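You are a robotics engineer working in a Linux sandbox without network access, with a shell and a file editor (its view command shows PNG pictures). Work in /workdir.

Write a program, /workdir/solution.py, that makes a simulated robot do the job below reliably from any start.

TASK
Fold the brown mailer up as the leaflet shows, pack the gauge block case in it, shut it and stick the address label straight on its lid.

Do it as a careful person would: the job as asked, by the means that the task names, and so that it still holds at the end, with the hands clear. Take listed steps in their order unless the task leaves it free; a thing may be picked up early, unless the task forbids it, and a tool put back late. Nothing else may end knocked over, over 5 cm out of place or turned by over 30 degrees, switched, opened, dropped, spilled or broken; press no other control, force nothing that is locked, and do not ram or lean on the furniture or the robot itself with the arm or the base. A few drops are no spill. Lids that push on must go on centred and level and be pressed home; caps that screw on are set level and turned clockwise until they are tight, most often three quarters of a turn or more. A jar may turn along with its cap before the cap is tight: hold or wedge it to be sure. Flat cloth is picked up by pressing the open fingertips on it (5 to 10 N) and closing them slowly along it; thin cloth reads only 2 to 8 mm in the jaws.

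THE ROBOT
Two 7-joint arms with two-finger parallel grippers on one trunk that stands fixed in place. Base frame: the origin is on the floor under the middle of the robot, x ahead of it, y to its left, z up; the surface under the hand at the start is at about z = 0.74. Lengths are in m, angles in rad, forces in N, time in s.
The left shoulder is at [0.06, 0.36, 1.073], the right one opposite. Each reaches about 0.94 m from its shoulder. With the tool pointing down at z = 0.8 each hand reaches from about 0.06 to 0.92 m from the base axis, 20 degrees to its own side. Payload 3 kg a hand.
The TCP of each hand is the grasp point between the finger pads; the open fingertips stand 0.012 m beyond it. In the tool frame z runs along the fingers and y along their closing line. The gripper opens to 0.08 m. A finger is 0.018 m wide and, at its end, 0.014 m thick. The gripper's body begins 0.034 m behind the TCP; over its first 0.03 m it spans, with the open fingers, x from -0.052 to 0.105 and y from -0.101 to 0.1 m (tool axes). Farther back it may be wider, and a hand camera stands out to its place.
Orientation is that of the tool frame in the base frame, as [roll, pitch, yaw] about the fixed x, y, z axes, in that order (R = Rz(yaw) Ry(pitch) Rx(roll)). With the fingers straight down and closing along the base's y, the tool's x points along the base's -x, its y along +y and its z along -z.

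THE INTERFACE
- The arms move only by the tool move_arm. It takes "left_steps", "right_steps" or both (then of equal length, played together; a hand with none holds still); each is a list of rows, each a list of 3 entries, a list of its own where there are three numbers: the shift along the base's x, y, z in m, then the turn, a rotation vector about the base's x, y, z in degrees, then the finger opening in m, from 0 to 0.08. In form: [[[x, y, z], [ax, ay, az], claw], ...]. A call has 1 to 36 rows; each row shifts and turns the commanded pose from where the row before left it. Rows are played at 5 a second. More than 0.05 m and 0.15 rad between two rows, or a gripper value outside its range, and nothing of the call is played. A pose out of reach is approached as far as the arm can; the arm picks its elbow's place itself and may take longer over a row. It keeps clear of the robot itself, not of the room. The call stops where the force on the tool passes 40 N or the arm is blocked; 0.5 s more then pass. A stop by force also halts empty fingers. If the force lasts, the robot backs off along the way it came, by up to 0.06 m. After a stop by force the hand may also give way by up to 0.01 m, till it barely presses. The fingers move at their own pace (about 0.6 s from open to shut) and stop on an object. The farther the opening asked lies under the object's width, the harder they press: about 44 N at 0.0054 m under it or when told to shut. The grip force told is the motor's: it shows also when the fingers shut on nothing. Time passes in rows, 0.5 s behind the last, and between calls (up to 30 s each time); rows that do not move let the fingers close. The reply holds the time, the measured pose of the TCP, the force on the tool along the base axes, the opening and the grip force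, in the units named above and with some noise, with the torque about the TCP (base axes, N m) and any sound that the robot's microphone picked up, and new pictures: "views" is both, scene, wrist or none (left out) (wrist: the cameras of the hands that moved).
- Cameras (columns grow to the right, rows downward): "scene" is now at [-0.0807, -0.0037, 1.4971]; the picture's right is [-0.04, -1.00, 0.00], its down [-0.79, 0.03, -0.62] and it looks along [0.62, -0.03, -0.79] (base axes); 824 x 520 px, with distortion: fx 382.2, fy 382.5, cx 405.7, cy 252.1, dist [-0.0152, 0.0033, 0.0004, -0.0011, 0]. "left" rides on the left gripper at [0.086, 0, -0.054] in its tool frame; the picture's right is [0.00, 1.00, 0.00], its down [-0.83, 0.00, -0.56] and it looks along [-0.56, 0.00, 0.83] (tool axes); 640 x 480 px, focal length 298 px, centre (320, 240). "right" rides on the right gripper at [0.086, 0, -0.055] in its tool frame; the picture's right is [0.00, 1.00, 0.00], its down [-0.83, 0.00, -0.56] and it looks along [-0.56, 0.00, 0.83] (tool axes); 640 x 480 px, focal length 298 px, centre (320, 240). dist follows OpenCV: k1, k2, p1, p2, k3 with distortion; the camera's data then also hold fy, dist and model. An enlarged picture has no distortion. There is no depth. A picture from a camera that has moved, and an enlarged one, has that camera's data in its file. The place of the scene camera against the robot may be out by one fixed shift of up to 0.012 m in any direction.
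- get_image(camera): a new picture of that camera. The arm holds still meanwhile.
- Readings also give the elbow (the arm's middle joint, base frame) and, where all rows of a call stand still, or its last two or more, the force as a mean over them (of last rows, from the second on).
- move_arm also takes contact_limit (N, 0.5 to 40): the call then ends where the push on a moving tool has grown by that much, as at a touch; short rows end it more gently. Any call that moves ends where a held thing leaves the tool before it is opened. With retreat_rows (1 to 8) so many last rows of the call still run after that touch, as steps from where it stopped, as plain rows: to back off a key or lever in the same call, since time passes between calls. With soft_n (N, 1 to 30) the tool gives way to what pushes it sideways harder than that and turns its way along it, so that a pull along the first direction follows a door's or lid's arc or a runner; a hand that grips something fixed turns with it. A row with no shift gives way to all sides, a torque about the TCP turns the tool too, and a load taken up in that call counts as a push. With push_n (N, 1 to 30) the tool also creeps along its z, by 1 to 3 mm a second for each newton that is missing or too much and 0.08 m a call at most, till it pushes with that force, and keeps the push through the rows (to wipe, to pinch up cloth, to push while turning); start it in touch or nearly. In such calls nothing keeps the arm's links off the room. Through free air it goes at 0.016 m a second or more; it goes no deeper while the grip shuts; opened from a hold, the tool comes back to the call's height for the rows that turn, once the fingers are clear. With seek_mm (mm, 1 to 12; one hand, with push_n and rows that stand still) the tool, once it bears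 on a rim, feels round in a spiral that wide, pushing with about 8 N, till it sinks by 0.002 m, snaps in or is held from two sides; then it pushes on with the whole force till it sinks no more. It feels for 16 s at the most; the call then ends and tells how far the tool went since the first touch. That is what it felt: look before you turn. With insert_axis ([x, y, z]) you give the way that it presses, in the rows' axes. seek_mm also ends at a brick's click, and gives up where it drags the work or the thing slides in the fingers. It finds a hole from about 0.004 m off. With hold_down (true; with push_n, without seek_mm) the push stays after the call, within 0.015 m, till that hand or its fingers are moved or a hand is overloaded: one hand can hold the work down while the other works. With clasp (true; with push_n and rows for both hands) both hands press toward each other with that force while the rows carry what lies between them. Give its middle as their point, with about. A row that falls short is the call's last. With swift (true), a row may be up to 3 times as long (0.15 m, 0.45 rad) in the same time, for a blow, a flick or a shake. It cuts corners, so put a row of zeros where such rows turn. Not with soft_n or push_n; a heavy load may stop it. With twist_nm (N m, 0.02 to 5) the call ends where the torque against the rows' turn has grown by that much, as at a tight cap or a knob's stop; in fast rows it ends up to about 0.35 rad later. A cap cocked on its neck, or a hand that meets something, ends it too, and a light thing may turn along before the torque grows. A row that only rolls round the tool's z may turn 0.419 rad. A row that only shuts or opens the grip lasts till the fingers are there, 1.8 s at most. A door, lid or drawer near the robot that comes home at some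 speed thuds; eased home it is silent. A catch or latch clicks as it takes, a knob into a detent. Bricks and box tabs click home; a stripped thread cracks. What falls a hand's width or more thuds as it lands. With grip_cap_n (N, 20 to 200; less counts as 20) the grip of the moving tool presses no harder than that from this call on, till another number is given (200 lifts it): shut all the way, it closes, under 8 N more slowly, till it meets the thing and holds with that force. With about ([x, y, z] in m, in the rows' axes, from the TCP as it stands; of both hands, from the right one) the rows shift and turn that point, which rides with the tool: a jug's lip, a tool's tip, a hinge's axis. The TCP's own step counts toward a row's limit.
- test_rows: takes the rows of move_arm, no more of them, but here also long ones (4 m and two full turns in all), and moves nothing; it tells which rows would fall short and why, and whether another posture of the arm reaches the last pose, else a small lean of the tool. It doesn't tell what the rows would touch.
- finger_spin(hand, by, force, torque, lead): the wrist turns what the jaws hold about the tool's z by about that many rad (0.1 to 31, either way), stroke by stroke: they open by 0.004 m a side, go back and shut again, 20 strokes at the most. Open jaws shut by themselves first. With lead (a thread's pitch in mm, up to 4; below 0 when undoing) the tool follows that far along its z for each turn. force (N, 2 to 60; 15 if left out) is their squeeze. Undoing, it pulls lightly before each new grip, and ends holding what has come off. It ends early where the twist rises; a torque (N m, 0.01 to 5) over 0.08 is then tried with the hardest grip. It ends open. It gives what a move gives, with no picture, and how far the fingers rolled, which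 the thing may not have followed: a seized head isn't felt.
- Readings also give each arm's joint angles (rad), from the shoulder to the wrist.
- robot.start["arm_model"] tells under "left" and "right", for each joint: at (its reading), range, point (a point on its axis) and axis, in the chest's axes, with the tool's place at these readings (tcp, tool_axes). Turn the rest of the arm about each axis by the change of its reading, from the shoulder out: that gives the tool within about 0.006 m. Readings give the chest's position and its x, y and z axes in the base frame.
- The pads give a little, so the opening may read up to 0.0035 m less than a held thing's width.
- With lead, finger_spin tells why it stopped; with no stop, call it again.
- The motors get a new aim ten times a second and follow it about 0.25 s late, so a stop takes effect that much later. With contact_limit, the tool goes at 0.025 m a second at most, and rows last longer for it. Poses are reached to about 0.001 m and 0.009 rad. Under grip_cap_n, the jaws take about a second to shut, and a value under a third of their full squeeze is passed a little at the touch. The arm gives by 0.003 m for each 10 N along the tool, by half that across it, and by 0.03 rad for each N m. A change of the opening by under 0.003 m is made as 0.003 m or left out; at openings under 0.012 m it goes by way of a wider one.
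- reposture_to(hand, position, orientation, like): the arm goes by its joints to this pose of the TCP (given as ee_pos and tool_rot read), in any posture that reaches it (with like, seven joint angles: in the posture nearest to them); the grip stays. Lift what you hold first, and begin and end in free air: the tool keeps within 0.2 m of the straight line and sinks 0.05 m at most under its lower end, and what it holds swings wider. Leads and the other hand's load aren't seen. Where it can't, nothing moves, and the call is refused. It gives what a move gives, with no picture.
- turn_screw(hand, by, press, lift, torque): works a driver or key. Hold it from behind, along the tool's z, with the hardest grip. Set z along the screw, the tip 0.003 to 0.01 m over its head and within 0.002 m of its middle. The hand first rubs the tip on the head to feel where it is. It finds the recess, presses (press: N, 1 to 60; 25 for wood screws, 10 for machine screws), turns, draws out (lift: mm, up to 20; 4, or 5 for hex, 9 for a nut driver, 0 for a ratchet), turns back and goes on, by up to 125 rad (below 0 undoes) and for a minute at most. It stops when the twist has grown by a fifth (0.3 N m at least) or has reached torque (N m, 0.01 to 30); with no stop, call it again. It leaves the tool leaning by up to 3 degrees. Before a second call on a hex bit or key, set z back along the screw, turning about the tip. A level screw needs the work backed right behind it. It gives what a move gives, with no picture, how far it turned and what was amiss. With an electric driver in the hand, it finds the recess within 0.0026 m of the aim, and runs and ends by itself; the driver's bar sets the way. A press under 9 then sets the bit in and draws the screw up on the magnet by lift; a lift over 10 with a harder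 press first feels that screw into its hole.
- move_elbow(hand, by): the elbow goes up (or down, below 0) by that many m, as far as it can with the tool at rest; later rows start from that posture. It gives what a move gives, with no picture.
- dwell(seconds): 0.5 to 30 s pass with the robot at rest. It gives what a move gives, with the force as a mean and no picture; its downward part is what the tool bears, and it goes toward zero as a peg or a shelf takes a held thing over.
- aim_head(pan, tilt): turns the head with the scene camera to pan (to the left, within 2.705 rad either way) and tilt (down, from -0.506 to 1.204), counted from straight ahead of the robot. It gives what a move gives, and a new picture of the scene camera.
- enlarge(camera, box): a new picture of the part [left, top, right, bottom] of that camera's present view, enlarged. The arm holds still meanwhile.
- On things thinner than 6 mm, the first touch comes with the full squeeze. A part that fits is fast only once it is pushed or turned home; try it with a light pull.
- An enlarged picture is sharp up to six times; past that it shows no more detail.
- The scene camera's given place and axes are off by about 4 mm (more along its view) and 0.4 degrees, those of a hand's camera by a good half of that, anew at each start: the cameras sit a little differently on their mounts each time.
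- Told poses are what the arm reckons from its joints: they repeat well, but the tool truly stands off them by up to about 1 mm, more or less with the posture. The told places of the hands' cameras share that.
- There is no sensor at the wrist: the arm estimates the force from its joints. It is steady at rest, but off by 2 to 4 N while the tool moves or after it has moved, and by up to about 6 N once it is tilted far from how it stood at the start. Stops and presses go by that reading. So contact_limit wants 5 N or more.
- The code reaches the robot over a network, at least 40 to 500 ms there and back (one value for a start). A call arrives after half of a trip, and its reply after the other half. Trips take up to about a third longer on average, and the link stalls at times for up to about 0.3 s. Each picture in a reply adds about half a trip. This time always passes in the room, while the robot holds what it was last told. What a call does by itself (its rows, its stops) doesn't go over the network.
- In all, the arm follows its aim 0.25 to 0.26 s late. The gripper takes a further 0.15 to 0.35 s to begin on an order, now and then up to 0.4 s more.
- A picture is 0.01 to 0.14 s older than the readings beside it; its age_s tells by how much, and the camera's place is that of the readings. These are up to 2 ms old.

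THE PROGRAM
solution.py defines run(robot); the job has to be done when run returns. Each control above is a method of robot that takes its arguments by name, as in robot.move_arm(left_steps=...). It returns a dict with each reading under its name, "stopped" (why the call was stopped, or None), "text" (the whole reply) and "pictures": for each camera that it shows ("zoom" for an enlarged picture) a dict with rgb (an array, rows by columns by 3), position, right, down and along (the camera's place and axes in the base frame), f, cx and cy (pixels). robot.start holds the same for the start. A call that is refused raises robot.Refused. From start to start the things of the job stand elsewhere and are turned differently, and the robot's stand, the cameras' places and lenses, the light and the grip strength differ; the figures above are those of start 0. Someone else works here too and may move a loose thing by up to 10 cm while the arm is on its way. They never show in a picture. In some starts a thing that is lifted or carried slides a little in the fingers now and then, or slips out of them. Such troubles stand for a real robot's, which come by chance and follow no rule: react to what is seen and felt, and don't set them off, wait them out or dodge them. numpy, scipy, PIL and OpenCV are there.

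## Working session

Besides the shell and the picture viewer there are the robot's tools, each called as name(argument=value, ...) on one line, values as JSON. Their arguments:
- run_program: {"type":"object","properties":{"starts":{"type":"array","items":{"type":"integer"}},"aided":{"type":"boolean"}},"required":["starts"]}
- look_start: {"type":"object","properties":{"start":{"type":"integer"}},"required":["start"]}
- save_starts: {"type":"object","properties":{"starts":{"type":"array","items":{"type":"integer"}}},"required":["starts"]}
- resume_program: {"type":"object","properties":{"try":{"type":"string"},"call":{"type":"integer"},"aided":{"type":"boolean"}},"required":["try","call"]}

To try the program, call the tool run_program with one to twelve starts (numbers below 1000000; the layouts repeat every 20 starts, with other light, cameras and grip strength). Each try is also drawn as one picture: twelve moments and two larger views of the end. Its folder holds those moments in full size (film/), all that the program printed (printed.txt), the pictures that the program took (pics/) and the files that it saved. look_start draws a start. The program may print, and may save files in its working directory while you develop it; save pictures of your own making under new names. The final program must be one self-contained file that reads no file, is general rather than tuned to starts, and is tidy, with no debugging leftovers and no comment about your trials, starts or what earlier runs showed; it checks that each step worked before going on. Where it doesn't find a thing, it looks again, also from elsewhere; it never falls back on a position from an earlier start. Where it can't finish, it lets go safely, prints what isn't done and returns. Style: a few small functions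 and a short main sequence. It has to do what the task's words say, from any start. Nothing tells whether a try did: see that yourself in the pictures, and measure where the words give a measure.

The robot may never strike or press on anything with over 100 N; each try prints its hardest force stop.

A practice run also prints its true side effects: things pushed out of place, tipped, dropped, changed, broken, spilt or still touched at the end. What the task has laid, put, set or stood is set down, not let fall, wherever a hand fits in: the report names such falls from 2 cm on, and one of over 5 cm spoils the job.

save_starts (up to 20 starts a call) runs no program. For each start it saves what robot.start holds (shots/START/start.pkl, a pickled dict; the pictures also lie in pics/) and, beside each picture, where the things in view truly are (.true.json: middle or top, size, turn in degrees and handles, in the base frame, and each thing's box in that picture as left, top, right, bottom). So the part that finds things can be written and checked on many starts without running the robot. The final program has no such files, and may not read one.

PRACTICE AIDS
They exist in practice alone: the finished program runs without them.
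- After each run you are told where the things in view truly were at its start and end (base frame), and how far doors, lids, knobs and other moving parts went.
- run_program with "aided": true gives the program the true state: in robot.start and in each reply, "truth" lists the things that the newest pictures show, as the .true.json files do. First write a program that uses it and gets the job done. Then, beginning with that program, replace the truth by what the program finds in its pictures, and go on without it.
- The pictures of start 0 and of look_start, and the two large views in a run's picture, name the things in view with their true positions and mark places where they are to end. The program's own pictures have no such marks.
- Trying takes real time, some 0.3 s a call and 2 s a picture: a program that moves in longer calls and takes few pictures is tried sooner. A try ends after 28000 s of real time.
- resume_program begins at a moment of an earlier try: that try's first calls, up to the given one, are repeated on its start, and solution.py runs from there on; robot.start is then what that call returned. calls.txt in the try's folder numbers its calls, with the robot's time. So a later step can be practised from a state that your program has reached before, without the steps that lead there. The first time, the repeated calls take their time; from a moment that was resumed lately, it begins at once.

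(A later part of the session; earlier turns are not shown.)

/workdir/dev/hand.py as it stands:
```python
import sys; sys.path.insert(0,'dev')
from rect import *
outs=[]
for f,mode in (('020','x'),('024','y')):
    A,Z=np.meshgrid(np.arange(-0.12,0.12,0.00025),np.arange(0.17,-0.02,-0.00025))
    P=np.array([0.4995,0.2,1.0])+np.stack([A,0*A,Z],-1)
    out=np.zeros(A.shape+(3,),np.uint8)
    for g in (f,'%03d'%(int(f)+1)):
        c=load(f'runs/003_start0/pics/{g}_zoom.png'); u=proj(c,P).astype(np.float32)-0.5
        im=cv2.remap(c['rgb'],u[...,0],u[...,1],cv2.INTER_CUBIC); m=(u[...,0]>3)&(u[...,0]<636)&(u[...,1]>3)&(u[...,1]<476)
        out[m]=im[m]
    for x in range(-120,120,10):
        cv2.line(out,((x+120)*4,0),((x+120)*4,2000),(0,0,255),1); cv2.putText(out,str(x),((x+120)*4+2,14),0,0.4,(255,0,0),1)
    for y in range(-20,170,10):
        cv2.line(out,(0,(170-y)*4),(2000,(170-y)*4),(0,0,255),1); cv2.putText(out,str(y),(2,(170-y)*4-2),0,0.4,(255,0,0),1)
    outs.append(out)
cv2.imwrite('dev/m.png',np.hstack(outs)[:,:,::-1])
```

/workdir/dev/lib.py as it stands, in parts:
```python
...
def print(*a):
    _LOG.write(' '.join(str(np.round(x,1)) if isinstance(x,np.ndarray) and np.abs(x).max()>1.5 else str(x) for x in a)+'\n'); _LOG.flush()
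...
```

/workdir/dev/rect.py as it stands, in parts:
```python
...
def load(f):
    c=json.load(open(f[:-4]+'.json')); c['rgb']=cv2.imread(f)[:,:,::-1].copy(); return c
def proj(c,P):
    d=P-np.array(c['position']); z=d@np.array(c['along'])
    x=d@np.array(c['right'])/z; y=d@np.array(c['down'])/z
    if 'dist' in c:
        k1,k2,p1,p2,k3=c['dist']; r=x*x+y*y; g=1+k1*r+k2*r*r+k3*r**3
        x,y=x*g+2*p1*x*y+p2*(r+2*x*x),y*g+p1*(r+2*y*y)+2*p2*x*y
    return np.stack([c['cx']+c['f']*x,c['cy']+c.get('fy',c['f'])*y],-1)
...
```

View /workdir/dev/m.png

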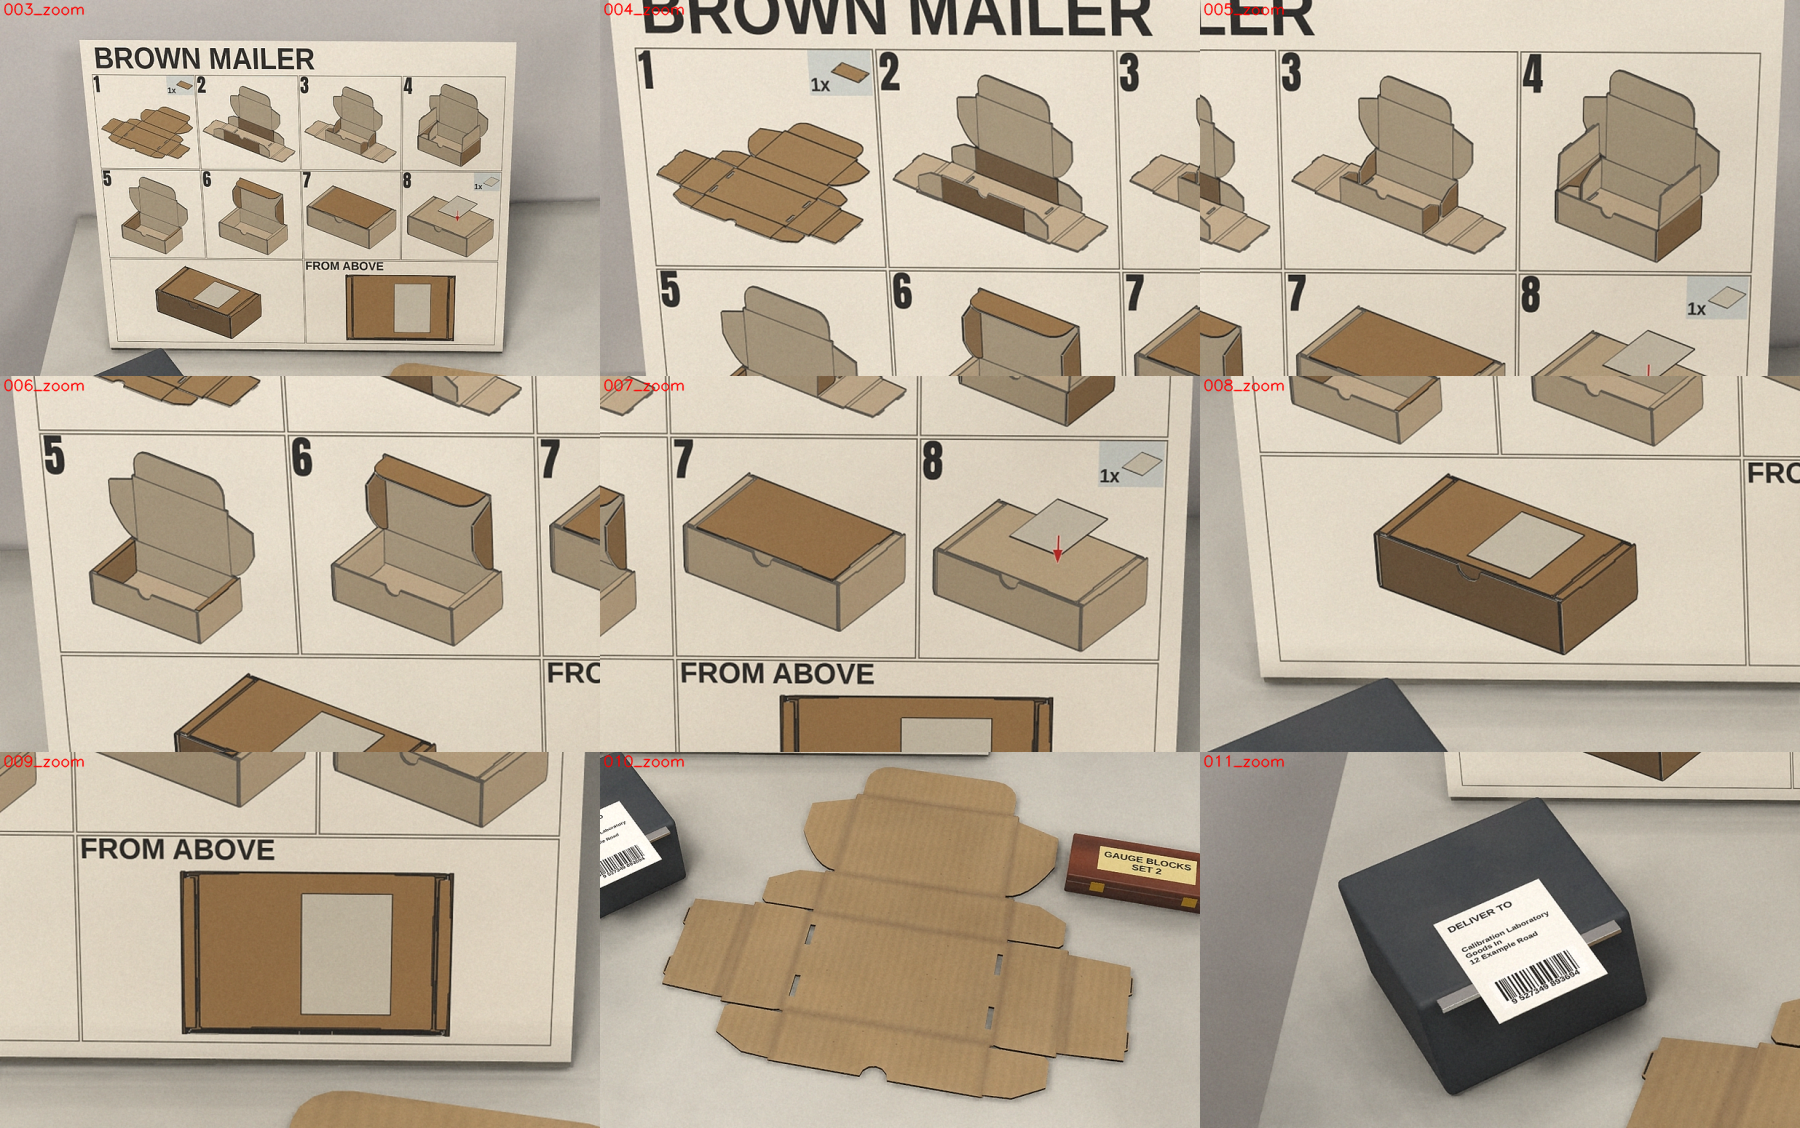

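```bash
cd /workdir; ls runs/012_start0; for r in 011 012; do echo == $r; f=$(find runs/${r}_start0 -name 'solution.py'); sed -n '/^def ang(b/,$p' $f | tail -n +4; cat $(find runs/${r}_start0 -name log.txt) | cut -c1-220; done
```

```text
calls.txt
film
film.png
log.txt
pics
printed.txt
solution.py
== 011
def run(robot):
    b=Bot(robot); F=boxframe(b)
    RL=tool(F,180,(180,25)); RR=tool(F,0,(90,1))
    P=lambda y,z:F.p(50,y-13.8,z+12)
    b.move(left=(F.p(-35,0,150),RL,0.06),right=(P(-108,120),RR,0.0))
    b.move(left=(F.p(-35,0,21),))
    for z in (19,18,17,16,15,14,13,12):
        b.move(left=(F.p(-35,0,z),),v=0.001); rep(b,F,z)
    z=0.4; ov=8
    b.move(right=(P(-106,10),RR)); b.move(right=(P(-106,z),),v=0.002)
    b.zoom(F.p(30,-70,20),0.08,'right')
    for o in (0,2,4,6,8):
        b.move(right=(P(-101.5+o,z),),v=0.001); rep(b,F,o)
    for a in (2,4,6,8,10,13,16,20,25,30,35,40,45,50,60):
        r=np.radians(a)
        st=b.move(right=(P(-52.5+ov*(1-a/120)-49*np.cos(r),z+49*np.sin(r)*(1-a/400)),),v=0.003); print(a,ang(b,'FW'),F.inv(st['right_ee_pos']),F.R.inv().apply(st['right_contact_force']))
    rep(b,F)
    for y,z in ((-66,32),(-60,30),(-54,30),(-60,30),(-70,30),(-80,30),(-90,28),(-54,30),(-45,30),(-35,28),(-45,30),(-55,30),(-65,30),(-80,30)):
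        st=b.move(right=(P(y,z),),v=0.005); print(y,z,ang(b,'FW'),F.inv(st['right_ee_pos']),F.R.inv().apply(st['right_contact_force']))
    for k in range(3):
        b.note(robot.dwell(seconds=10)); print(ang(b,'FW'))
    b.zoom(F.p(0,-30,0),0.15); b.angles()
19 L [-35.1  -0.   20.4] f [-0.6  0.3  1.3] R [  49.7 -121.8  132.3] f [-1.5  0.7 -0.1]
18 L [-35.2  -0.1  19. ] f [-0.5  0.8  1.3] R [  49.7 -121.8  132.3] f [-1.5  0.7 -0.1]
17 L [-35.1  -0.2  18.1] f [-0.6  0.9  1.7] R [  49.7 -121.8  132.3] f [-1.4  0.7 -0.1]
16 L [-35.    0.   18.1] f [0.8 1.  4. ] R [  49.7 -121.8  132.3] f [-1.9  0.8 -0.3]
15 L [-35.1  -0.   18. ] f [-0.2 -0.9  6.8] R [  49.8 -121.9  132.3] f [-1.8  0.7 -0.3]
OFF left [0.0001 0.0001 0.004 ] 0.1132818791068626
14 L [-35.2   0.1  18. ] f [-0.5 -1.4  9.4] R [  49.8 -122.   132.3] f [-1.7  0.7 -0.4]
OFF left [0.0001 0.0001 0.0049] 0.1132818791068626
13 L [-35.2   0.1  17.9] f [-0.6 -2.1 12.1] R [  49.8 -122.   132.3] f [-1.8  0.7 -0.4]
OFF left [0.0001 0.     0.0059] 0.1132818791068626
12 L [-35.1   0.1  17.9] f [-0.2 -2.1 14.8] R [  49.7 -122.   132.3] f [-1.9  0.8 -0.7]
0 L [-35.    0.2  17.9] f [-1.4 -2.4 14.6] R [  49.9 -115.4   12.9] f [-1.3  0.5 -1.1]
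2 L [-35.    0.3  17.9] f [-1.1 -1.8 14.4] R [  49.5 -114.3   13. ] f [-0.8 -2.6 -0.4]
4 L [-35.3   1.5  17.8] f [-1.2 -0.5 13.3] R [  49.8 -112.8   12.8] f [ 0.3 -4.6  0.1]
6 L [-35.6   2.1  17.8] f [-1.2  1.8 12.7] R [  50.1 -111.    12.9] f [-0.  -6.6  0.6]
8 L [-36.    2.2  17.8] f [-1.7  2.2 12.1] R [  50.7 -108.3   12.7] f [ 1.4 -5.8  0.8]
2 FW=0.3 [  50.7 -108.3   13. ] [ 1.1 -5.7 -1. ]
4 FW=2.8 [  50.4 -108.5   15.3] [ 1.1 -4.8 -2.6]
6 FW=4.1 [  50.5 -108.5   16.4] [ 0.9 -4.3 -3.2]
8 FW=6.4 [  50.5 -108.1   18.3] [ 0.9 -3.3 -3.9]
10 FW=7.3 [  50.4 -108.2   19. ] [ 1.1 -3.3 -4.5]
13 FW=9.4 [  49.8 -107.7   22.1] [-0.  -2.4 -5.2]
16 FW=0.0 [  49.  -106.    25.3] [-1.2  0.2 -2.6]
20 FW=0.0 [  48.5 -105.4   28.2] [-1.7  0.3 -2.6]
25 FW=0.0 [  49.8 -104.5   31.8] [-2.1  0.7 -1.8]
30 FW=0.0 [  49.3 -102.4   35. ] [-2.5 -0.1 -2.2]
35 FW=0.0 [  49.  -100.7   37.9] [-2.8 -0.2 -1.5]
40 FW=0.0 [ 49.2 -98.2  41.1] [-2.4 -1.  -1.1]
45 FW=0.0 [ 49.  -95.6  43.3] [-2.  -1.1 -0.4]
50 FW=0.0 [ 48.6 -92.5  45.1] [-2.1 -1.4 -0.4]
60 FW=0.0 [ 49.  -86.7  49.2] [-2.8 -1.5 -0.5]
 L [-35.9   2.1  17.8] f [-1.7  1.8 12.9] R [ 49.  -86.7  49.2] f [-2.8 -1.5 -0.5]
-66 32 FW=0.0 [ 48.4 -80.   44.3] [-2.4 -1.   0.4]
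-60 30 FW=0.0 [ 48.7 -74.1  42.4] [-2.5 -1.6  0.8]
-54 30 FW=0.0 [ 48.9 -68.   42.6] [-2.1 -1.8  0.3]
-60 30 FW=0.0 [ 48.7 -73.3  42.9] [-1.8  0.2  0.6]
-70 30 FW=0.0 [ 49.5 -84.1  42.1] [-2.2 -0.2  0. ]
-80 30 FW=0.0 [ 49.2 -93.7  42.5] [-2.1  0.2 -0.3]
-90 28 FW=0.0 [  49.4 -103.7   40. ] [-2.4  1.3  0.4]
-54 30 FW=0.0 [ 49.1 -68.   43. ] [-0.9 -2.  -1.3]
-45 30 FW=0.0 [ 49.1 -58.1  42.4] [-1.7 -1.6 -1.7]
-35 28 FW=0.0 [ 49.1 -48.9  40.4] [-1.2861 -1.0421 -1.1   ]
-45 30 FW=0.0 [ 49.  -58.5  42.5] [-1.0424  0.8738 -1.4   ]
-55 30 FW=0.0 [ 49.4 -68.9  42.4] [-1.2  2.  -0.7]
-65 30 FW=0.0 [ 49.3 -78.2  42.8] [-1.0905  1.4802 -0.9   ]
-80 30 FW=0.0 [ 49.5 -93.3  42.8] [-0.1  2.5 -0.6]
FW=0.0
FW=0.0
FW=0.0
 BW=0 FW=0 LBE=0 LFE=0 LIW=-0 LOW=0 LWT=-0 L=-0 RFE=0 RIW=-0 ROW=0 RWT=-0 ([0.469, -0.039, 0.741], -102.0, 0)
== 012
def run(robot):
    b=Bot(robot); F=boxframe(b)
    RL=tool(F,180,(180,45)); RR=tool(F,0,(90,1))
    P=lambda y,z:F.p(22,y-13.8,z+12)
    b.move(left=(F.p(-20,0,100),RL,0.06),right=(P(-108,120),RR,0.0)); b.show()
    b.move(left=(F.p(-20,0,21),))
    for z in (17,15,13,11,9):
        b.move(left=(F.p(-20,0,z),),v=0.001); rep(b,F,z)
    z=0.4; ov=10
    b.move(right=(P(-106,10),RR)); b.move(right=(P(-106,z),),v=0.002)
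    b.zoom(F.p(30,-70,20),0.08,'right')
    for o in (0,4,7,10):
        b.move(right=(P(-101.5+o,z),),v=0.001); rep(b,F,o)
    for a in (2,4,6,8,10,13,16,20,25,30,35,40,45,50,60):
        r=np.radians(a)
        st=b.move(right=(P(-52.5+ov*(1-a/120)-49*np.cos(r),z+49*np.sin(r)*(1-a/400)),),v=0.003); print(a,ang(b,'FW'),F.inv(st['right_ee_pos']),F.R.inv().apply(st['right_contact_force']))
    rep(b,F)
    for y,z in ((-66,32),(-60,30),(-54,30),(-60,30),(-70,30),(-80,30),(-90,28),(-54,30),(-45,30),(-38,30),(-45,30),(-55,30),(-65,30),(-80,30)):
        st=b.move(right=(P(y,z),),v=0.005); print(y,z,ang(b,'FW'),F.inv(st['right_ee_pos']),F.R.inv().apply(st['right_contact_force']))
    for k in range(3):
        b.note(robot.dwell(seconds=10)); print(ang(b,'FW'))
    b.zoom(F.p(0,-30,0),0.15); b.angles()
 left [ 0.4704 -0.0201  0.8407] F [1.0, 1.1, 2.0] w 0.06 q [0.164, 0.463, 0.476, 2.229, 1.229, 0.565, -2.34]
 right [ 0.3406 -0.0315  0.8723] F [1.6, 0.4, -0.4] w 0.0 q [0.525, 0.052, 0.332, 2.62, 0.0, 0.482, -0.469]
OFF left [ 0.0012 -0.0017  0.0082] 2.6290701599397734
OFF left [ 0.0015 -0.0022  0.0093] 3.8448516176044234
17 L [-18.2   2.   26.3] f [ 4.5 -2.2 25.7] R [  22.7 -123.   132.3] f [-1.   1.4 -0.8]
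OFF left [ 0.0017 -0.0024  0.0105] 4.260972801849125
15 L [-18.1   2.2  25.5] f [ 4.2 -1.2 27.5] R [  22.7 -123.   132.3] f [-1.   1.5 -0.8]
OFF left [ 0.0016 -0.0025  0.0119] 4.776735710502222
13 L [-17.9   2.1  24.9] f [ 4.2 -2.1 29.6] R [  22.7 -123.   132.3] f [-0.9  1.5 -0.8]
OFF left [ 0.0019 -0.0028  0.0128] 5.195764460649451
11 L [-17.7   2.5  23.8] f [ 3.6 -3.1 33.3] R [  22.7 -123.1  132.4] f [-1.1  1.5 -0.8]
OFF left [ 0.0021 -0.0029  0.0143] 5.503969056293007
9 L [-17.7   2.7  23.3] f [ 5.4 -3.8 36. ] R [  22.6 -123.1  132.5] f [-1.   1.4 -0.8]
0 L [-17.8   3.   23.3] f [ 5.5 -3.1 35.1] R [  22.5 -115.9   12.8] f [-2.9  1.2 -0.7]
4 L [-17.8   3.   23.3] f [ 5.8 -2.5 35.3] R [  22.5 -113.4   12.8] f [-1.6 -3.7  0.6]
7 L [-18.3   3.2  23.3] f [ 4.7 -2.1 35.1] R [  23.5 -111.8   12.7] f [-0.6 -5.1  0.5]
10 L [-19.    3.9  23.5] f [ 3.3 -1.4 34.4] R [  23.7 -108.8   12.7] f [ 2.3 -7.3  1.8]
2 FW=0.1 [  24.3 -108.    12.5] [ 1.1 -6.1 -1.1]
4 FW=1.3 [  24.1 -108.2   14.3] [ 3.1 -4.2 -2.2]
6 FW=1.9 [  23.7 -108.2   16.4] [ 2.7 -4.5 -3.2]
8 FW=2.7 [  23.8 -108.    18.7] [ 1.  -4.6 -3.6]
10 FW=3.1 [  23.8 -107.6   19.8] [ 1.  -4.8 -3.6]
13 FW=3.5 [  23.7 -107.5   22.1] [ 0.6 -4.7 -3.7]
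16 FW=5.6 [  23.7 -107.1   24.2] [-0.1 -4.7 -4.5]
20 FW=8.8 [  23.3 -106.9   27.2] [-0.4 -4.6 -5.7]
25 FW=12.0 [  23.3 -106.2   30.1] [ 1.2 -6.8 -5.8]
30 FW=15.7 [  23.4 -104.9   33.2] [-0.6 -7.9 -5.1]
35 FW=19.2 [  23.2 -103.4   35.8] [-0.2 -8.9 -4.2]
40 FW=23.6 [  23.8 -101.2   39.3] [ 0.6 -9.7 -3.1]
45 FW=27.7 [ 23.7 -98.8  42.2] [  2.4 -10.7  -1.7]
50 FW=30.4 [ 24.4 -95.6  43.8] [  2.1 -10.6  -1. ]
60 FW=36.2 [ 24.9 -90.2  47.4] [  4.9 -11.    1.3]
 L [-20.1   4.6  23. ] f [ 1.1  0.3 34.1] R [ 24.9 -90.2  47.4] f [  4.9 -11.    1.3]
-66 32 FW=13.3 [ 22.1 -79.8  44.6] [-1.6 -1.3  0. ]
-60 30 FW=13.3 [ 22.  -74.3  42.4] [-2.8 -1.7  0.9]
-54 30 FW=13.3 [ 22.1 -67.8  42. ] [-2.4 -2.3  0.3]
-60 30 FW=13.3 [ 21.9 -74.   42.4] [-2.4  0.4  0.3]
-70 30 FW=13.3 [ 21.8 -84.1  41.9] [-2.2  1.5  0.6]
-80 30 FW=13.3 [ 22.1 -94.5  42.4] [-2.7  1.9  0.7]
-90 28 FW=13.3 [  21.9 -104.    40.5] [-2.4  1.   0.7]
-54 30 FW=13.3 [ 22.1 -67.8  43.1] [-2.   0.   0.4]
-45 30 FW=13.3 [ 21.9 -59.   42.5] [-1.0192 -0.8725 -0.2   ]
-38 30 FW=13.3 [ 22.2 -52.   42.9] [-1.3834 -1.4786 -0.4   ]
-45 30 FW=13.3 [ 22.  -58.8  42.7] [-1.5  1.9 -0.8]
-55 30 FW=13.3 [ 21.9 -68.5  43. ] [-0.7  2.1 -1. ]
-65 30 FW=13.3 [ 22.2 -79.1  42.6] [0.4373 1.1396 0.1   ]
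-80 30 FW=13.3 [ 22.6 -94.1  42.6] [-0.1  2.1 -0.3]
FW=13.2
FW=13.2
FW=13.2
 BW=0 FW=13 LBE=1 LFE=1 LIW=-0 LOW=-0 LWT=2 L=-0 RBE=-0 RFE=-0 ROW=-0 RWT=0 ([0.484, -0.039, 0.741], -97.0, 0)
```

```bash
cd /workdir; cat dev/list.py; python3 dev/list.py | cut -c1-250 | head -120
```

```text
import json,glob,pickle
for s in range(20):
    T={}
    for c in ['scene','left','right']:
        for t in json.load(open(f'shots/{s}/pics/000_{c}.true.json'))['things']:
            T[t['name']]=t
    print('---',s)
    for k,t in T.items():
        if 'moves' in t: continue
        print('  ',k,t.get('centre',t.get('top')),t['size'],t['yaw'])
d=pickle.load(open('shots/0/start.pkl','rb'))
for k,v in d.items():
    if k!='pictures': print(k,v)
--- 0
   brown mailer [0.465, -0.039, 0.741] [0.176, 0.105, 0.003] -104.0
   gauge block case [0.558, -0.265, 0.752] [0.135, 0.052, 0.024] -106.0
   brown mailer inside [0.469, -0.04, 0.743] [0.132, 0.078] -104.0
   address label [0.559, 0.198, 0.815] [0.06, 0.08, 0.0] -59.0
   label feeder [0.596, 0.221, 0.777] [0.12, 0.118, 0.075] -59.0
   small round plug gauge [0.48, -0.407, 0.786] [0.023, 0.023, 0.082] -90.0
--- 1
   brown mailer [0.543, -0.071, 0.741] [0.176, 0.105, 0.003] -87.0
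   gauge block case [0.679, -0.288, 0.752] [0.135, 0.052, 0.024] -70.0
   brown mailer inside [0.547, -0.071, 0.743] [0.132, 0.078] -87.0
   address label [0.659, 0.144, 0.815] [0.06, 0.08, 0.0] -92.0
   label feeder [0.702, 0.142, 0.777] [0.12, 0.118, 0.075] -92.0
   square plug gauge [0.524, -0.457, 0.786] [0.023, 0.023, 0.082] -90.0
   small round plug gauge [0.58, -0.457, 0.786] [0.023, 0.023, 0.082] -90.0
--- 2
   brown mailer [0.54, -0.135, 0.741] [0.176, 0.105, 0.003] -63.0
   gauge block case [0.811, -0.262, 0.752] [0.135, 0.052, 0.024] 168.0
   brown mailer inside [0.544, -0.133, 0.743] [0.132, 0.078] -63.0
   address label [0.688, 0.26, 0.815] [0.06, 0.08, 0.0] -79.0
   square plug gauge [0.524, -0.357, 0.786] [0.023, 0.023, 0.082] -90.0
   small round plug gauge [0.58, -0.357, 0.786] [0.023, 0.023, 0.082] -90.0
   triangle plug gauge [0.636, -0.357, 0.786] [0.023, 0.023, 0.082] -90.0
--- 3
   brown mailer [0.439, 0.055, 0.741] [0.176, 0.105, 0.003] -91.0
   gauge block case [0.638, -0.16, 0.752] [0.135, 0.052, 0.024] 154.0
   brown mailer inside [0.443, 0.054, 0.743] [0.132, 0.078] -91.0
   address label [0.587, 0.318, 0.815] [0.06, 0.08, 0.0] -95.0
   label feeder [0.629, 0.314, 0.777] [0.12, 0.118, 0.075] -95.0
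   triangle plug gauge [0.536, -0.357, 0.786] [0.023, 0.023, 0.082] -90.0
   small round plug gauge [0.48, -0.357, 0.786] [0.023, 0.023, 0.082] -90.0
   large round plug gauge [0.592, -0.357, 0.786] [0.023, 0.023, 0.082] -90.0
   square plug gauge [0.424, -0.357, 0.786] [0.023, 0.023, 0.082] -90.0
--- 4
   brown mailer [0.485, -0.147, 0.741] [0.176, 0.105, 0.003] -93.0
   gauge block case [0.61, -0.372, 0.752] [0.135, 0.052, 0.024] 55.0
   brown mailer inside [0.489, -0.147, 0.743] [0.132, 0.078] -93.0
   address label [0.649, 0.134, 0.815] [0.06, 0.08, 0.0] -103.0
   label feeder [0.691, 0.125, 0.777] [0.12, 0.118, 0.075] -103.0
   square plug gauge [0.474, -0.507, 0.786] [0.023, 0.023, 0.082] -90.0
--- 5
   brown mailer [0.49, -0.062, 0.741] [0.176, 0.105, 0.003] -137.0
   gauge block case [0.575, -0.328, 0.752] [0.135, 0.052, 0.024] 11.0
   brown mailer inside [0.493, -0.065, 0.743] [0.132, 0.078] -137.0
   address label [0.639, 0.133, 0.815] [0.06, 0.08, 0.0] -96.0
--- 6
   brown mailer [0.375, -0.031, 0.741] [0.176, 0.105, 0.003] -121.0
   gauge block case [0.52, -0.303, 0.752] [0.135, 0.052, 0.024] 168.0
   brown mailer inside [0.378, -0.033, 0.743] [0.132, 0.078] -121.0
   address label [0.526, 0.205, 0.815] [0.06, 0.08, 0.0] -95.0
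   label feeder [0.569, 0.201, 0.777] [0.12, 0.118, 0.075] -95.0
   mailer leaflet [0.764, -0.027, 0.873] [0.42, 0.193, 0.265] -88.0
   triangle plug gauge [0.486, -0.457, 0.786] [0.023, 0.023, 0.082] -90.0
--- 7
   brown mailer [0.562, -0.181, 0.741] [0.176, 0.105, 0.003] -77.0
   gauge block case [0.733, -0.317, 0.752] [0.135, 0.052, 0.024] 11.0
   brown mailer inside [0.566, -0.18, 0.743] [0.132, 0.078] -77.0
   address label [0.686, 0.148, 0.815] [0.06, 0.08, 0.0] -104.0
   label feeder [0.728, 0.138, 0.777] [0.12, 0.118, 0.075] -104.0
   square plug gauge [0.524, -0.507, 0.786] [0.023, 0.023, 0.082] -90.0
   small round plug gauge [0.58, -0.507, 0.786] [0.023, 0.023, 0.082] -90.0
--- 8
   brown mailer [0.374, -0.068, 0.741] [0.176, 0.105, 0.003] -80.0
   gauge block case [0.532, -0.291, 0.752] [0.135, 0.052, 0.024] -147.0
   brown mailer inside [0.378, -0.068, 0.743] [0.132, 0.078] -80.0
   address label [0.497, 0.179, 0.815] [0.06, 0.08, 0.0] -92.0
   label feeder [0.54, 0.178, 0.777] [0.12, 0.118, 0.075] -92.0
   mailer leaflet [0.81, -0.011, 0.873] [0.42, 0.193, 0.265] -90.0
   large round plug gauge [0.542, -0.457, 0.786] [0.023, 0.023, 0.082] -90.0
   triangle plug gauge [0.486, -0.457, 0.786] [0.023, 0.023, 0.082] -90.0
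   small round plug gauge [0.43, -0.457, 0.786] [0.023, 0.023, 0.082] -90.0
   gauge holder [0.458, -0.457, 0.748] [0.05, 0.224, 0.016] -90.0
   square plug gauge [0.374, -0.457, 0.786] [0.023, 0.023, 0.082] -90.0
--- 9
   brown mailer [0.529, -0.085, 0.741] [0.176, 0.105, 0.003] -100.0
   gauge block case [0.665, -0.314, 0.752] [0.135, 0.052, 0.024] -58.0
   brown mailer inside [0.533, -0.085, 0.743] [0.132, 0.078] -100.0
   address label [0.628, 0.197, 0.815] [0.06, 0.08, 0.0] -92.0
   label feeder [0.671, 0.196, 0.777] [0.12, 0.118, 0.075] -92.0
   square plug gauge [0.524, -0.457, 0.786] [0.023, 0.023, 0.082] -90.0
   small round plug gauge [0.58, -0.457, 0.786] [0.023, 0.023, 0.082] -90.0
   triangle plug gauge [0.636, -0.457, 0.786] [0.023, 0.023, 0.082] -90.0
--- 10
   brown mailer [0.404, 0.087, 0.741] [0.176, 0.105, 0.003] -114.0
   gauge block case [0.518, -0.189, 0.752] [0.135, 0.052, 0.024] 150.0
   brown mailer inside [0.408, 0.086, 0.743] [0.132, 0.078] -114.0
   address label [0.54, 0.242, 0.815] [0.06, 0.08, 0.0] -74.0
   triangle plug gauge [0.486, -0.357, 0.786] [0.023, 0.023, 0.082] -90.0
   small round plug gauge [0.43, -0.357, 0.786] [0.023, 0.023, 0.082] -90.0
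   large round plug gauge [0.542, -0.357, 0.786] [0.023, 0.023, 0.082] -90.0
   square plug gauge [0.374, -0.357, 0.786] [0.023, 0.023, 0.082] -90.0
   gauge holder [0.458, -0.357, 0.748] [0.05, 0.224, 0.016] -90.0
   label feeder [0.581, 0.255, 0.777] [0.12, 0.118, 0.075] -74.0
--- 11
   brown mailer [0.491, -0.011, 0.741] [0.176, 0.105, 0.003] 74.0
   gauge block case [0.521, -0.216, 0.752] [0.135, 0.052, 0.024] 39.0
   brown mailer inside [0.487, -0.01, 0.743] [0.132, 0.078] 74.0
   address label [0.581, 0.273, 0.815] [0.06, 0.08, 0.0] -62.0
   label feeder [0.619, 0.294, 0.777] [0.12, 0.118, 0.075] -62.0
   large round plug gauge [0.592, -0.357, 0.786] [0.023, 0.023, 0.082] -90.0
   triangle plug gauge [0.536, -0.357, 0.786] [0.023, 0.023, 0.082] -90.0
   small round plug gauge [0.48, -0.357, 0.786] [0.023, 0.023, 0.082] -90.0
   gauge holder [0.508, -0.357, 0.748] [0.05, 0.224, 0.016] -90.0
   square plug gauge [0.424, -0.357, 0.786] [0.023, 0.023, 0.082] -90.0
--- 12
   brown mailer [0.544, -0.041, 0.741] [0.176, 0.105, 0.003] -113.0
   gauge block case [0.662, -0.272, 0.752] [0.135, 0.052, 0.024] 170.0
   brown mailer inside [0.548, -0.042, 0.743] [0.132, 0.078] -113.0
   address label [0.707, 0.174, 0.815] [0.06, 0.08, 0.0] -107.0
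   square plug gauge [0.524, -0.407, 0.786] [0.023, 0.023, 0.082] -90.0
   small round plug gauge [0.58, -0.407, 0.786] [0.023, 0.023, 0.082] -90.0
   label feeder [0.749, 0.161, 0.777] [0.12, 0.118, 0.075] -107.0
   triangle plug gauge [0.636, -0.407, 0.786] [0.023, 0.023, 0.082] -90.0
--- 13
   brown mailer [0.394, 0.046, 0.741] [0.176, 0.105, 0.003] -91.0
   gauge block case [0.594, -0.193, 0.752] [0.135, 0.052, 0.024] -79.0
   brown mailer inside [0.398, 0.046, 0.743] [0.132, 0.078] -91.0
   address label [0.494, 0.316, 0.815] [0.06, 0.08, 0.0] -90.0
   label feeder [0.537, 0.316, 0.777] [0.12, 0.118, 0.075] -90.0
   large round plug gauge [0.542, -0.307, 0.786] [0.023, 0.023, 0.082] -90.0
```

```bash
cd /workdir; python3 dev/hand.py; python3 -c "
import pickle
d=pickle.load(open('shots/0/start.pkl','rb'))
import json
print(json.dumps(d['arm_model'])[:2500])
print([k for k in d])"
```

```text
{"left": {"at": [0.19879, -0.05899, 0.08762, 2.26247, 0.00628, 0.93724, 0.28205], "range": [[-2.86234, 2.86234], [-1.72788, 1.72788], [-2.86234, 2.86234], [0.10472, 3.03687], [-2.86234, 2.86234], [-0.57596, 3.12414], [-3.64774, 2.07694]], "point": [[0.06, 0.36, 0.0], [0.06, 0.36, 0.0], [0.0417, 0.3637, 0.3155], [0.1207, 0.3404, 0.3203], [0.4648, 0.24, 0.1597], [0.4648, 0.24, 0.1597], [0.5494, 0.2155, 0.0527]], "axis": [[0.0, 0.0, -1.0], [0.1974, 0.9803, 0.0], [0.0578, -0.0116, -0.9983], [0.2823, 0.9593, 0.0052], [-0.7744, 0.2247, 0.5915], [0.2787, 0.9604, 0.0001], [-0.0006, 0.0001, 1.0]], "slides": [false, false, false, false, false, false, false], "tcp": [0.5494, 0.2155, -0.0473], "tool_axes": [[-1.0, 0.0004, -0.0006], [0.0004, 1.0, -0.0001], [0.0006, -0.0001, -1.0]]}, "right": {"at": [0.20839, -0.28938, 0.15446, 2.44625, 0.05341, 0.98314, 0.32795], "range": [[-2.86234, 2.86234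], [-1.72788, 1.72788], [-2.86234, 2.86234], [0.10472, 3.03687], [-2.86234, 2.86234], [-0.57596, 3.12414], [-3.64774, 2.07694]], "point": [[0.06, -0.36, 0.0], [0.06, -0.36, 0.0], [-0.0282, -0.3787, 0.3029], [0.0456, -0.3501, 0.3261], [0.3899, -0.2286, 0.1814], [0.3899, -0.2286, 0.1814], [0.4732, -0.2004, 0.0743]], "axis": [[0.0, 0.0, 1.0], [-0.2069, 0.9784, 0.0], [-0.2792, -0.059, 0.9584], [-0.3486, 0.9362, -0.0439], [0.7876, 0.2672, -0.5553], [-0.321, 0.9471, 0.0006], [-0.0012, 0.0002, -1.0]], "slides": [false, false, false, false, false, false, false], "tcp": [0.473, -0.2004, -0.0257], "tool_axes": [[-1.0, 0.0012, 0.0012], [0.0012, 1.0, 0.0002], [-0.0012, 0.0002, -1.0]]}}
['stopped', 'text', 'clock', 'left_ee_pos', 'left_tool_rot', 'left_contact_force', 'left_moment', 'left_gripper_width', 'left_finger_force', 'left_joint angles', 'left_elbow', 'right_ee_pos', 'right_tool_rot', 'right_contact_force', 'right_moment', 'right_gripper_width', 'right_finger_force', 'right_joint angles', 'right_elbow', 'chest position', 'chest axes', 'head pan, tilt', 'pictures', 'arm_model']
```

View /workdir/dev/m.png

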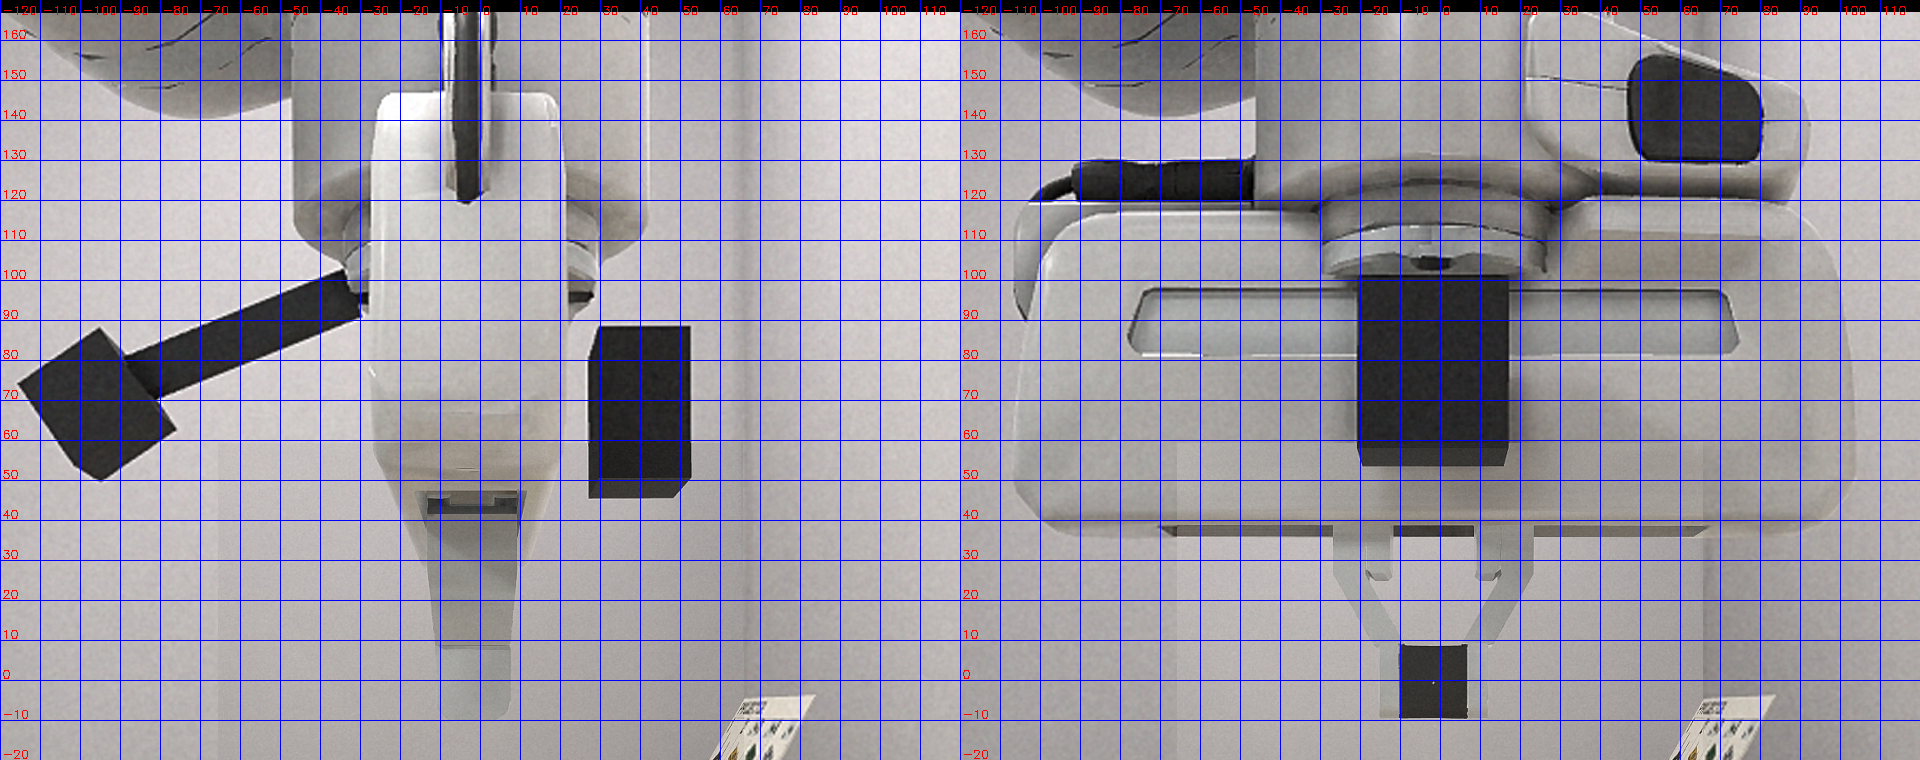

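```bash
cd /workdir; cat > dev/geo.py <<'E'
import numpy as np, cv2, itertools
from scipy.spatial import ConvexHull
from scipy.spatial.transform import Rotation as Rot
def Rz(d): return Rot.from_euler('z',d,degrees=True)
def Ry(d): return Rot.from_euler('y',d,degrees=True)
def Rx(d): return Rot.from_euler('x',d,degrees=True)
DOWN=Rot.from_euler('xyz',[np.pi,0,np.pi])
def uniq(D):
    out=[]
    for d in D:
        d=d/np.linalg.norm(d)
        if all(abs(d@o)<0.995 for o in out): out.append(d)
    return np.array(out)
class P:
    def __init__(s,name,V,N=None,E=None,F=None):
        s.name=name; s.V=np.array(V,float)
        if N is None:
            h=ConvexHull(s.V); N=uniq(h.equations[:,:3]); E=[]; F=h.simplices
            for i,nb in enumerate(h.neighbors):
                for j in nb:
                    c=np.cross(h.equations[i,:3],h.equations[j,:3])
                    if np.linalg.norm(c)>1e-3: E.append(c)
            E=uniq(E)
        s.N,s.E,s.F=N,E,F; s.lo=s.V.min(0); s.hi=s.V.max(0)
    def tf(s,M,t): return P(s.name,s.V@M.T+t,s.N@M.T,s.E@M.T,s.F)
def gap(A,B,far=25):
    g=max((A.lo-B.hi).max(),(B.lo-A.hi).max())
    if g>far: return g
    C=np.cross(A.E[:,None],B.E[None]).reshape(-1,3); n=np.linalg.norm(C,axis=1); C=C[n>1e-4]/n[n>1e-4,None]
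    D=np.r_[A.N,B.N,C]; a=A.V@D.T; b=B.V@D.T
    return max(g,np.maximum(a.min(0)-b.max(0),b.min(0)-a.max(0)).max())
def loft(name,*sec): return P(name,[(x,y,z) for z,xs,ys in sec for x in xs for y in ys])
def ring(r,z): return [(r*np.cos(a),r*np.sin(a),z) for a in np.arange(8)*np.pi/4]
FING=[[loft('tip'+n,(12,(-9,9),(0,13.8*s)),(-9,(-9,9),(0,14.5*s))),loft('fin'+n,(-9,(-9,9),(3*s,14.5*s)),(-25,(-10.5,10.5),(10*s,26*s)),(-35,(-10.5,10.5),(10*s,26*s)))] for s,n in((1,'+'),(-1,'-'))]
BODY=[loft('body',(-34.5,(-15,15),(-92,92)),(-48,(-21,21),(-101,101)),(-100,(-24,24),(-98,98))),
 loft('mid',(-36,(-16,16),(-30,30)),(-90,(-32,32),(-30,30)),(-100,(-32,32),(-30,30))),
 loft('black',(-45,(-52,-28),(-18,18)),(-87,(-52,-28),(-18,18))),
 P('cam',[(x,y,z) for x,z in((76,-62),(94,-49),(112,-73),(94,-86)) for y in(-20,20)]),
 P('brk',[(x,y,z) for x,z in((28,-90),(32,-102),(80,-70),(85,-81)) for y in(-8,8)]),
 P('l7',ring(47,-105)+ring(47,-260)),loft('pilot',(-120,(-25,25),(-90,0)),(-160,(-25,25),(-90,0)))]
def hand(p,R,w):
    M=R.as_matrix(); p=np.array(p,float)
    return [f.tf(M,p+M[:,1]*s*w/2) for s,fs in zip((1,-1),FING) for f in fs]+[b.tf(M,p) for b in BODY]
def tool(cam,lean=(0,0)):
    a=np.radians(lean[0]); return Rot.from_rotvec(np.radians(lean[1])*np.array([-np.sin(a),np.cos(a),0]))*Rz(cam-180)*DOWN
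def prism(n,pts): return P(n,[(x,y,z) for x,y in pts for z in(0,2.5)])
def sym(pts): return pts+[(-x,y) for x,y in pts]
def symy(pts): return pts+[(x,-y) for x,y in pts]
TREE={'B':(None,None,None,prism('B',sym(symy([(87,51.5)])))),
 'FW':('B',(0,-52.5),(-1,0),prism('FW',sym([(86,-53),(86,-101.5)]))),
 'BW':('B',(0,52.5),(1,0),prism('BW',sym([(86,53),(86,101)]))),
 'L':('BW',(0,101.3),(1,0),prism('L',sym([(78,102),(78,203)]))),
 'TF':('L',(0,203),(1,0),prism('TF',sym([(73,203),(73,225),(66,241),(52,247)])))}
for s,n in((1,'R'),(-1,'L')):
    m=lambda pts:[(s*x,y) for x,y in pts]; ear=[(85,55.5),(130,55.5),(134,59.5),(134,84),(109,98.5),(85,100)]
    TREE[n+'BE']=('BW',(85*s,0),(0,-s),prism(n+'BE',m(ear))); TREE[n+'FE']=('FW',(85*s,0),(0,-s),prism(n+'FE',[(x,-y) for x,y in m(ear)]))
    TREE[n+'OW']=('B',(88*s,0),(0,-s),prism(n+'OW',m(symy([(88,54.2),(137.3,54.2)]))))
    TREE[n+'WT']=(n+'OW',(137.3*s,0),(0,-s),prism(n+'WT',m(symy([(137.3,50.5),(144,50.5)]))))
    TREE[n+'IW']=(n+'WT',(144*s,0),(0,-s),prism(n+'IW',m(symy([(144,50),(192,47)]))))
    TREE[n+'LW']=('L',(77*s,0),(0,-s),prism(n+'LW',m([(77,105),(89,109),(97,115),(104,123),(112,136),(117.5,148),(117.5,184),(77,197.5)])))
def frames(**a):
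    T={}
    for k,(par,piv,ax,_) in TREE.items():
        if par is None: T[k]=(np.eye(3),np.zeros(3)); continue
        M=Rot.from_rotvec(np.radians(a.get(k,0))*np.array([*ax,0])).as_matrix(); c=np.array([*piv,1.25]); M0,t0=T[par]
        T[k]=(M0@M,M0@(c-M@c)+t0)
    return T
def card(**a): return [TREE[k][3].tf(*t) for k,t in frames(**a).items()]
TABLE=loft('table',(0,(-900,900),(-900,900)),(-200,(-900,900),(-900,900)))
def clear(A,B,lim=8,skip=()):
    out=[(round(g,1),a.name,b.name) for a in A for b in B if not any(a.name.startswith(x) and b.name.startswith(y) for x,y in skip) for g in [gap(a,b)] if g<lim]
    return sorted(out)
def draw(groups,az=-60,el=30,S=1.6,size=(600,520),c=(0,20,70)):
    a,e=np.radians([az,el]); v=np.array([np.cos(a)*np.cos(e),np.sin(a)*np.cos(e),np.sin(e)]); r=np.array([-np.sin(a),np.cos(a),0]); u=np.cross(v,r)
    W,H=size; im=np.full((H,W,3),255,np.uint8); zb=np.full((H,W),-1e9); yy,xx=np.mgrid[:H,:W]
    for parts,col in groups:
        for p in parts:
            Q=np.c_[W/2+S*(p.V-c)@r,H/2-S*(p.V-c)@u,p.V@v]
            for f in p.F:
                t=Q[f]; n=np.cross(t[1]-t[0],t[2]-t[0])
                if abs(n[2])<1e-6: continue
                m=np.zeros((H,W),np.uint8); cv2.fillConvexPoly(m,np.round(t[:,:2]).astype(int),1); m=m>0
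                z=np.clip(t[0,2]-(n[0]*(xx[m]-t[0,0])+n[1]*(yy[m]-t[0,1]))/n[2],t[:,2].min(),t[:,2].max()); k=z>zb[m]
                nn=np.cross(p.V[f[1]]-p.V[f[0]],p.V[f[2]]-p.V[f[0]]); nn/=np.linalg.norm(nn)
                zb[yy[m][k],xx[m][k]]=z[k]; im[yy[m][k],xx[m][k]]=np.array(col)*(0.5+0.5*abs(nn@np.array([.3,-.5,.81])))
    return im
CARD,LC,RC=(110,170,220),(255,170,150),(150,230,150)
E
cat > dev/tmp.py <<'E'
import sys; sys.path.insert(0,'dev')
from rect import *
ims=[]
for s in range(20):
    c=load(f'shots/{s}/pics/000_scene.png')
    Y,X=np.meshgrid(np.arange(0.5,-0.6,-0.0025),np.arange(0.95,0.15,-0.0025))
    u=proj(c,np.stack([X,Y,0*X+0.74],-1)).astype(np.float32)-.5
    im=cv2.remap(c['rgb'],u[...,0],u[...,1],cv2.INTER_LINEAR)[:,:,::-1].copy()
    for x in np.arange(0.2,0.95,0.1): cv2.line(im,(0,int((0.95-x)*400)),(440,int((0.95-x)*400)),(255,100,0),1); cv2.putText(im,'%.1f'%x,(0,int((0.95-x)*400)),0,0.4,(255,0,0))
    for y in np.arange(-0.4,0.5,0.2): cv2.line(im,(int((0.5-y)*400),0),(int((0.5-y)*400),320),(255,100,0),1)
    cv2.putText(im,str(s),(400,310),0,0.7,(0,0,255),2); ims.append(im)
cv2.imwrite('dev/m.png',np.vstack([np.hstack(ims[i:i+4]) for i in range(0,20,4)]))
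E
python3 dev/tmp.py
```

```text
(no output)
```

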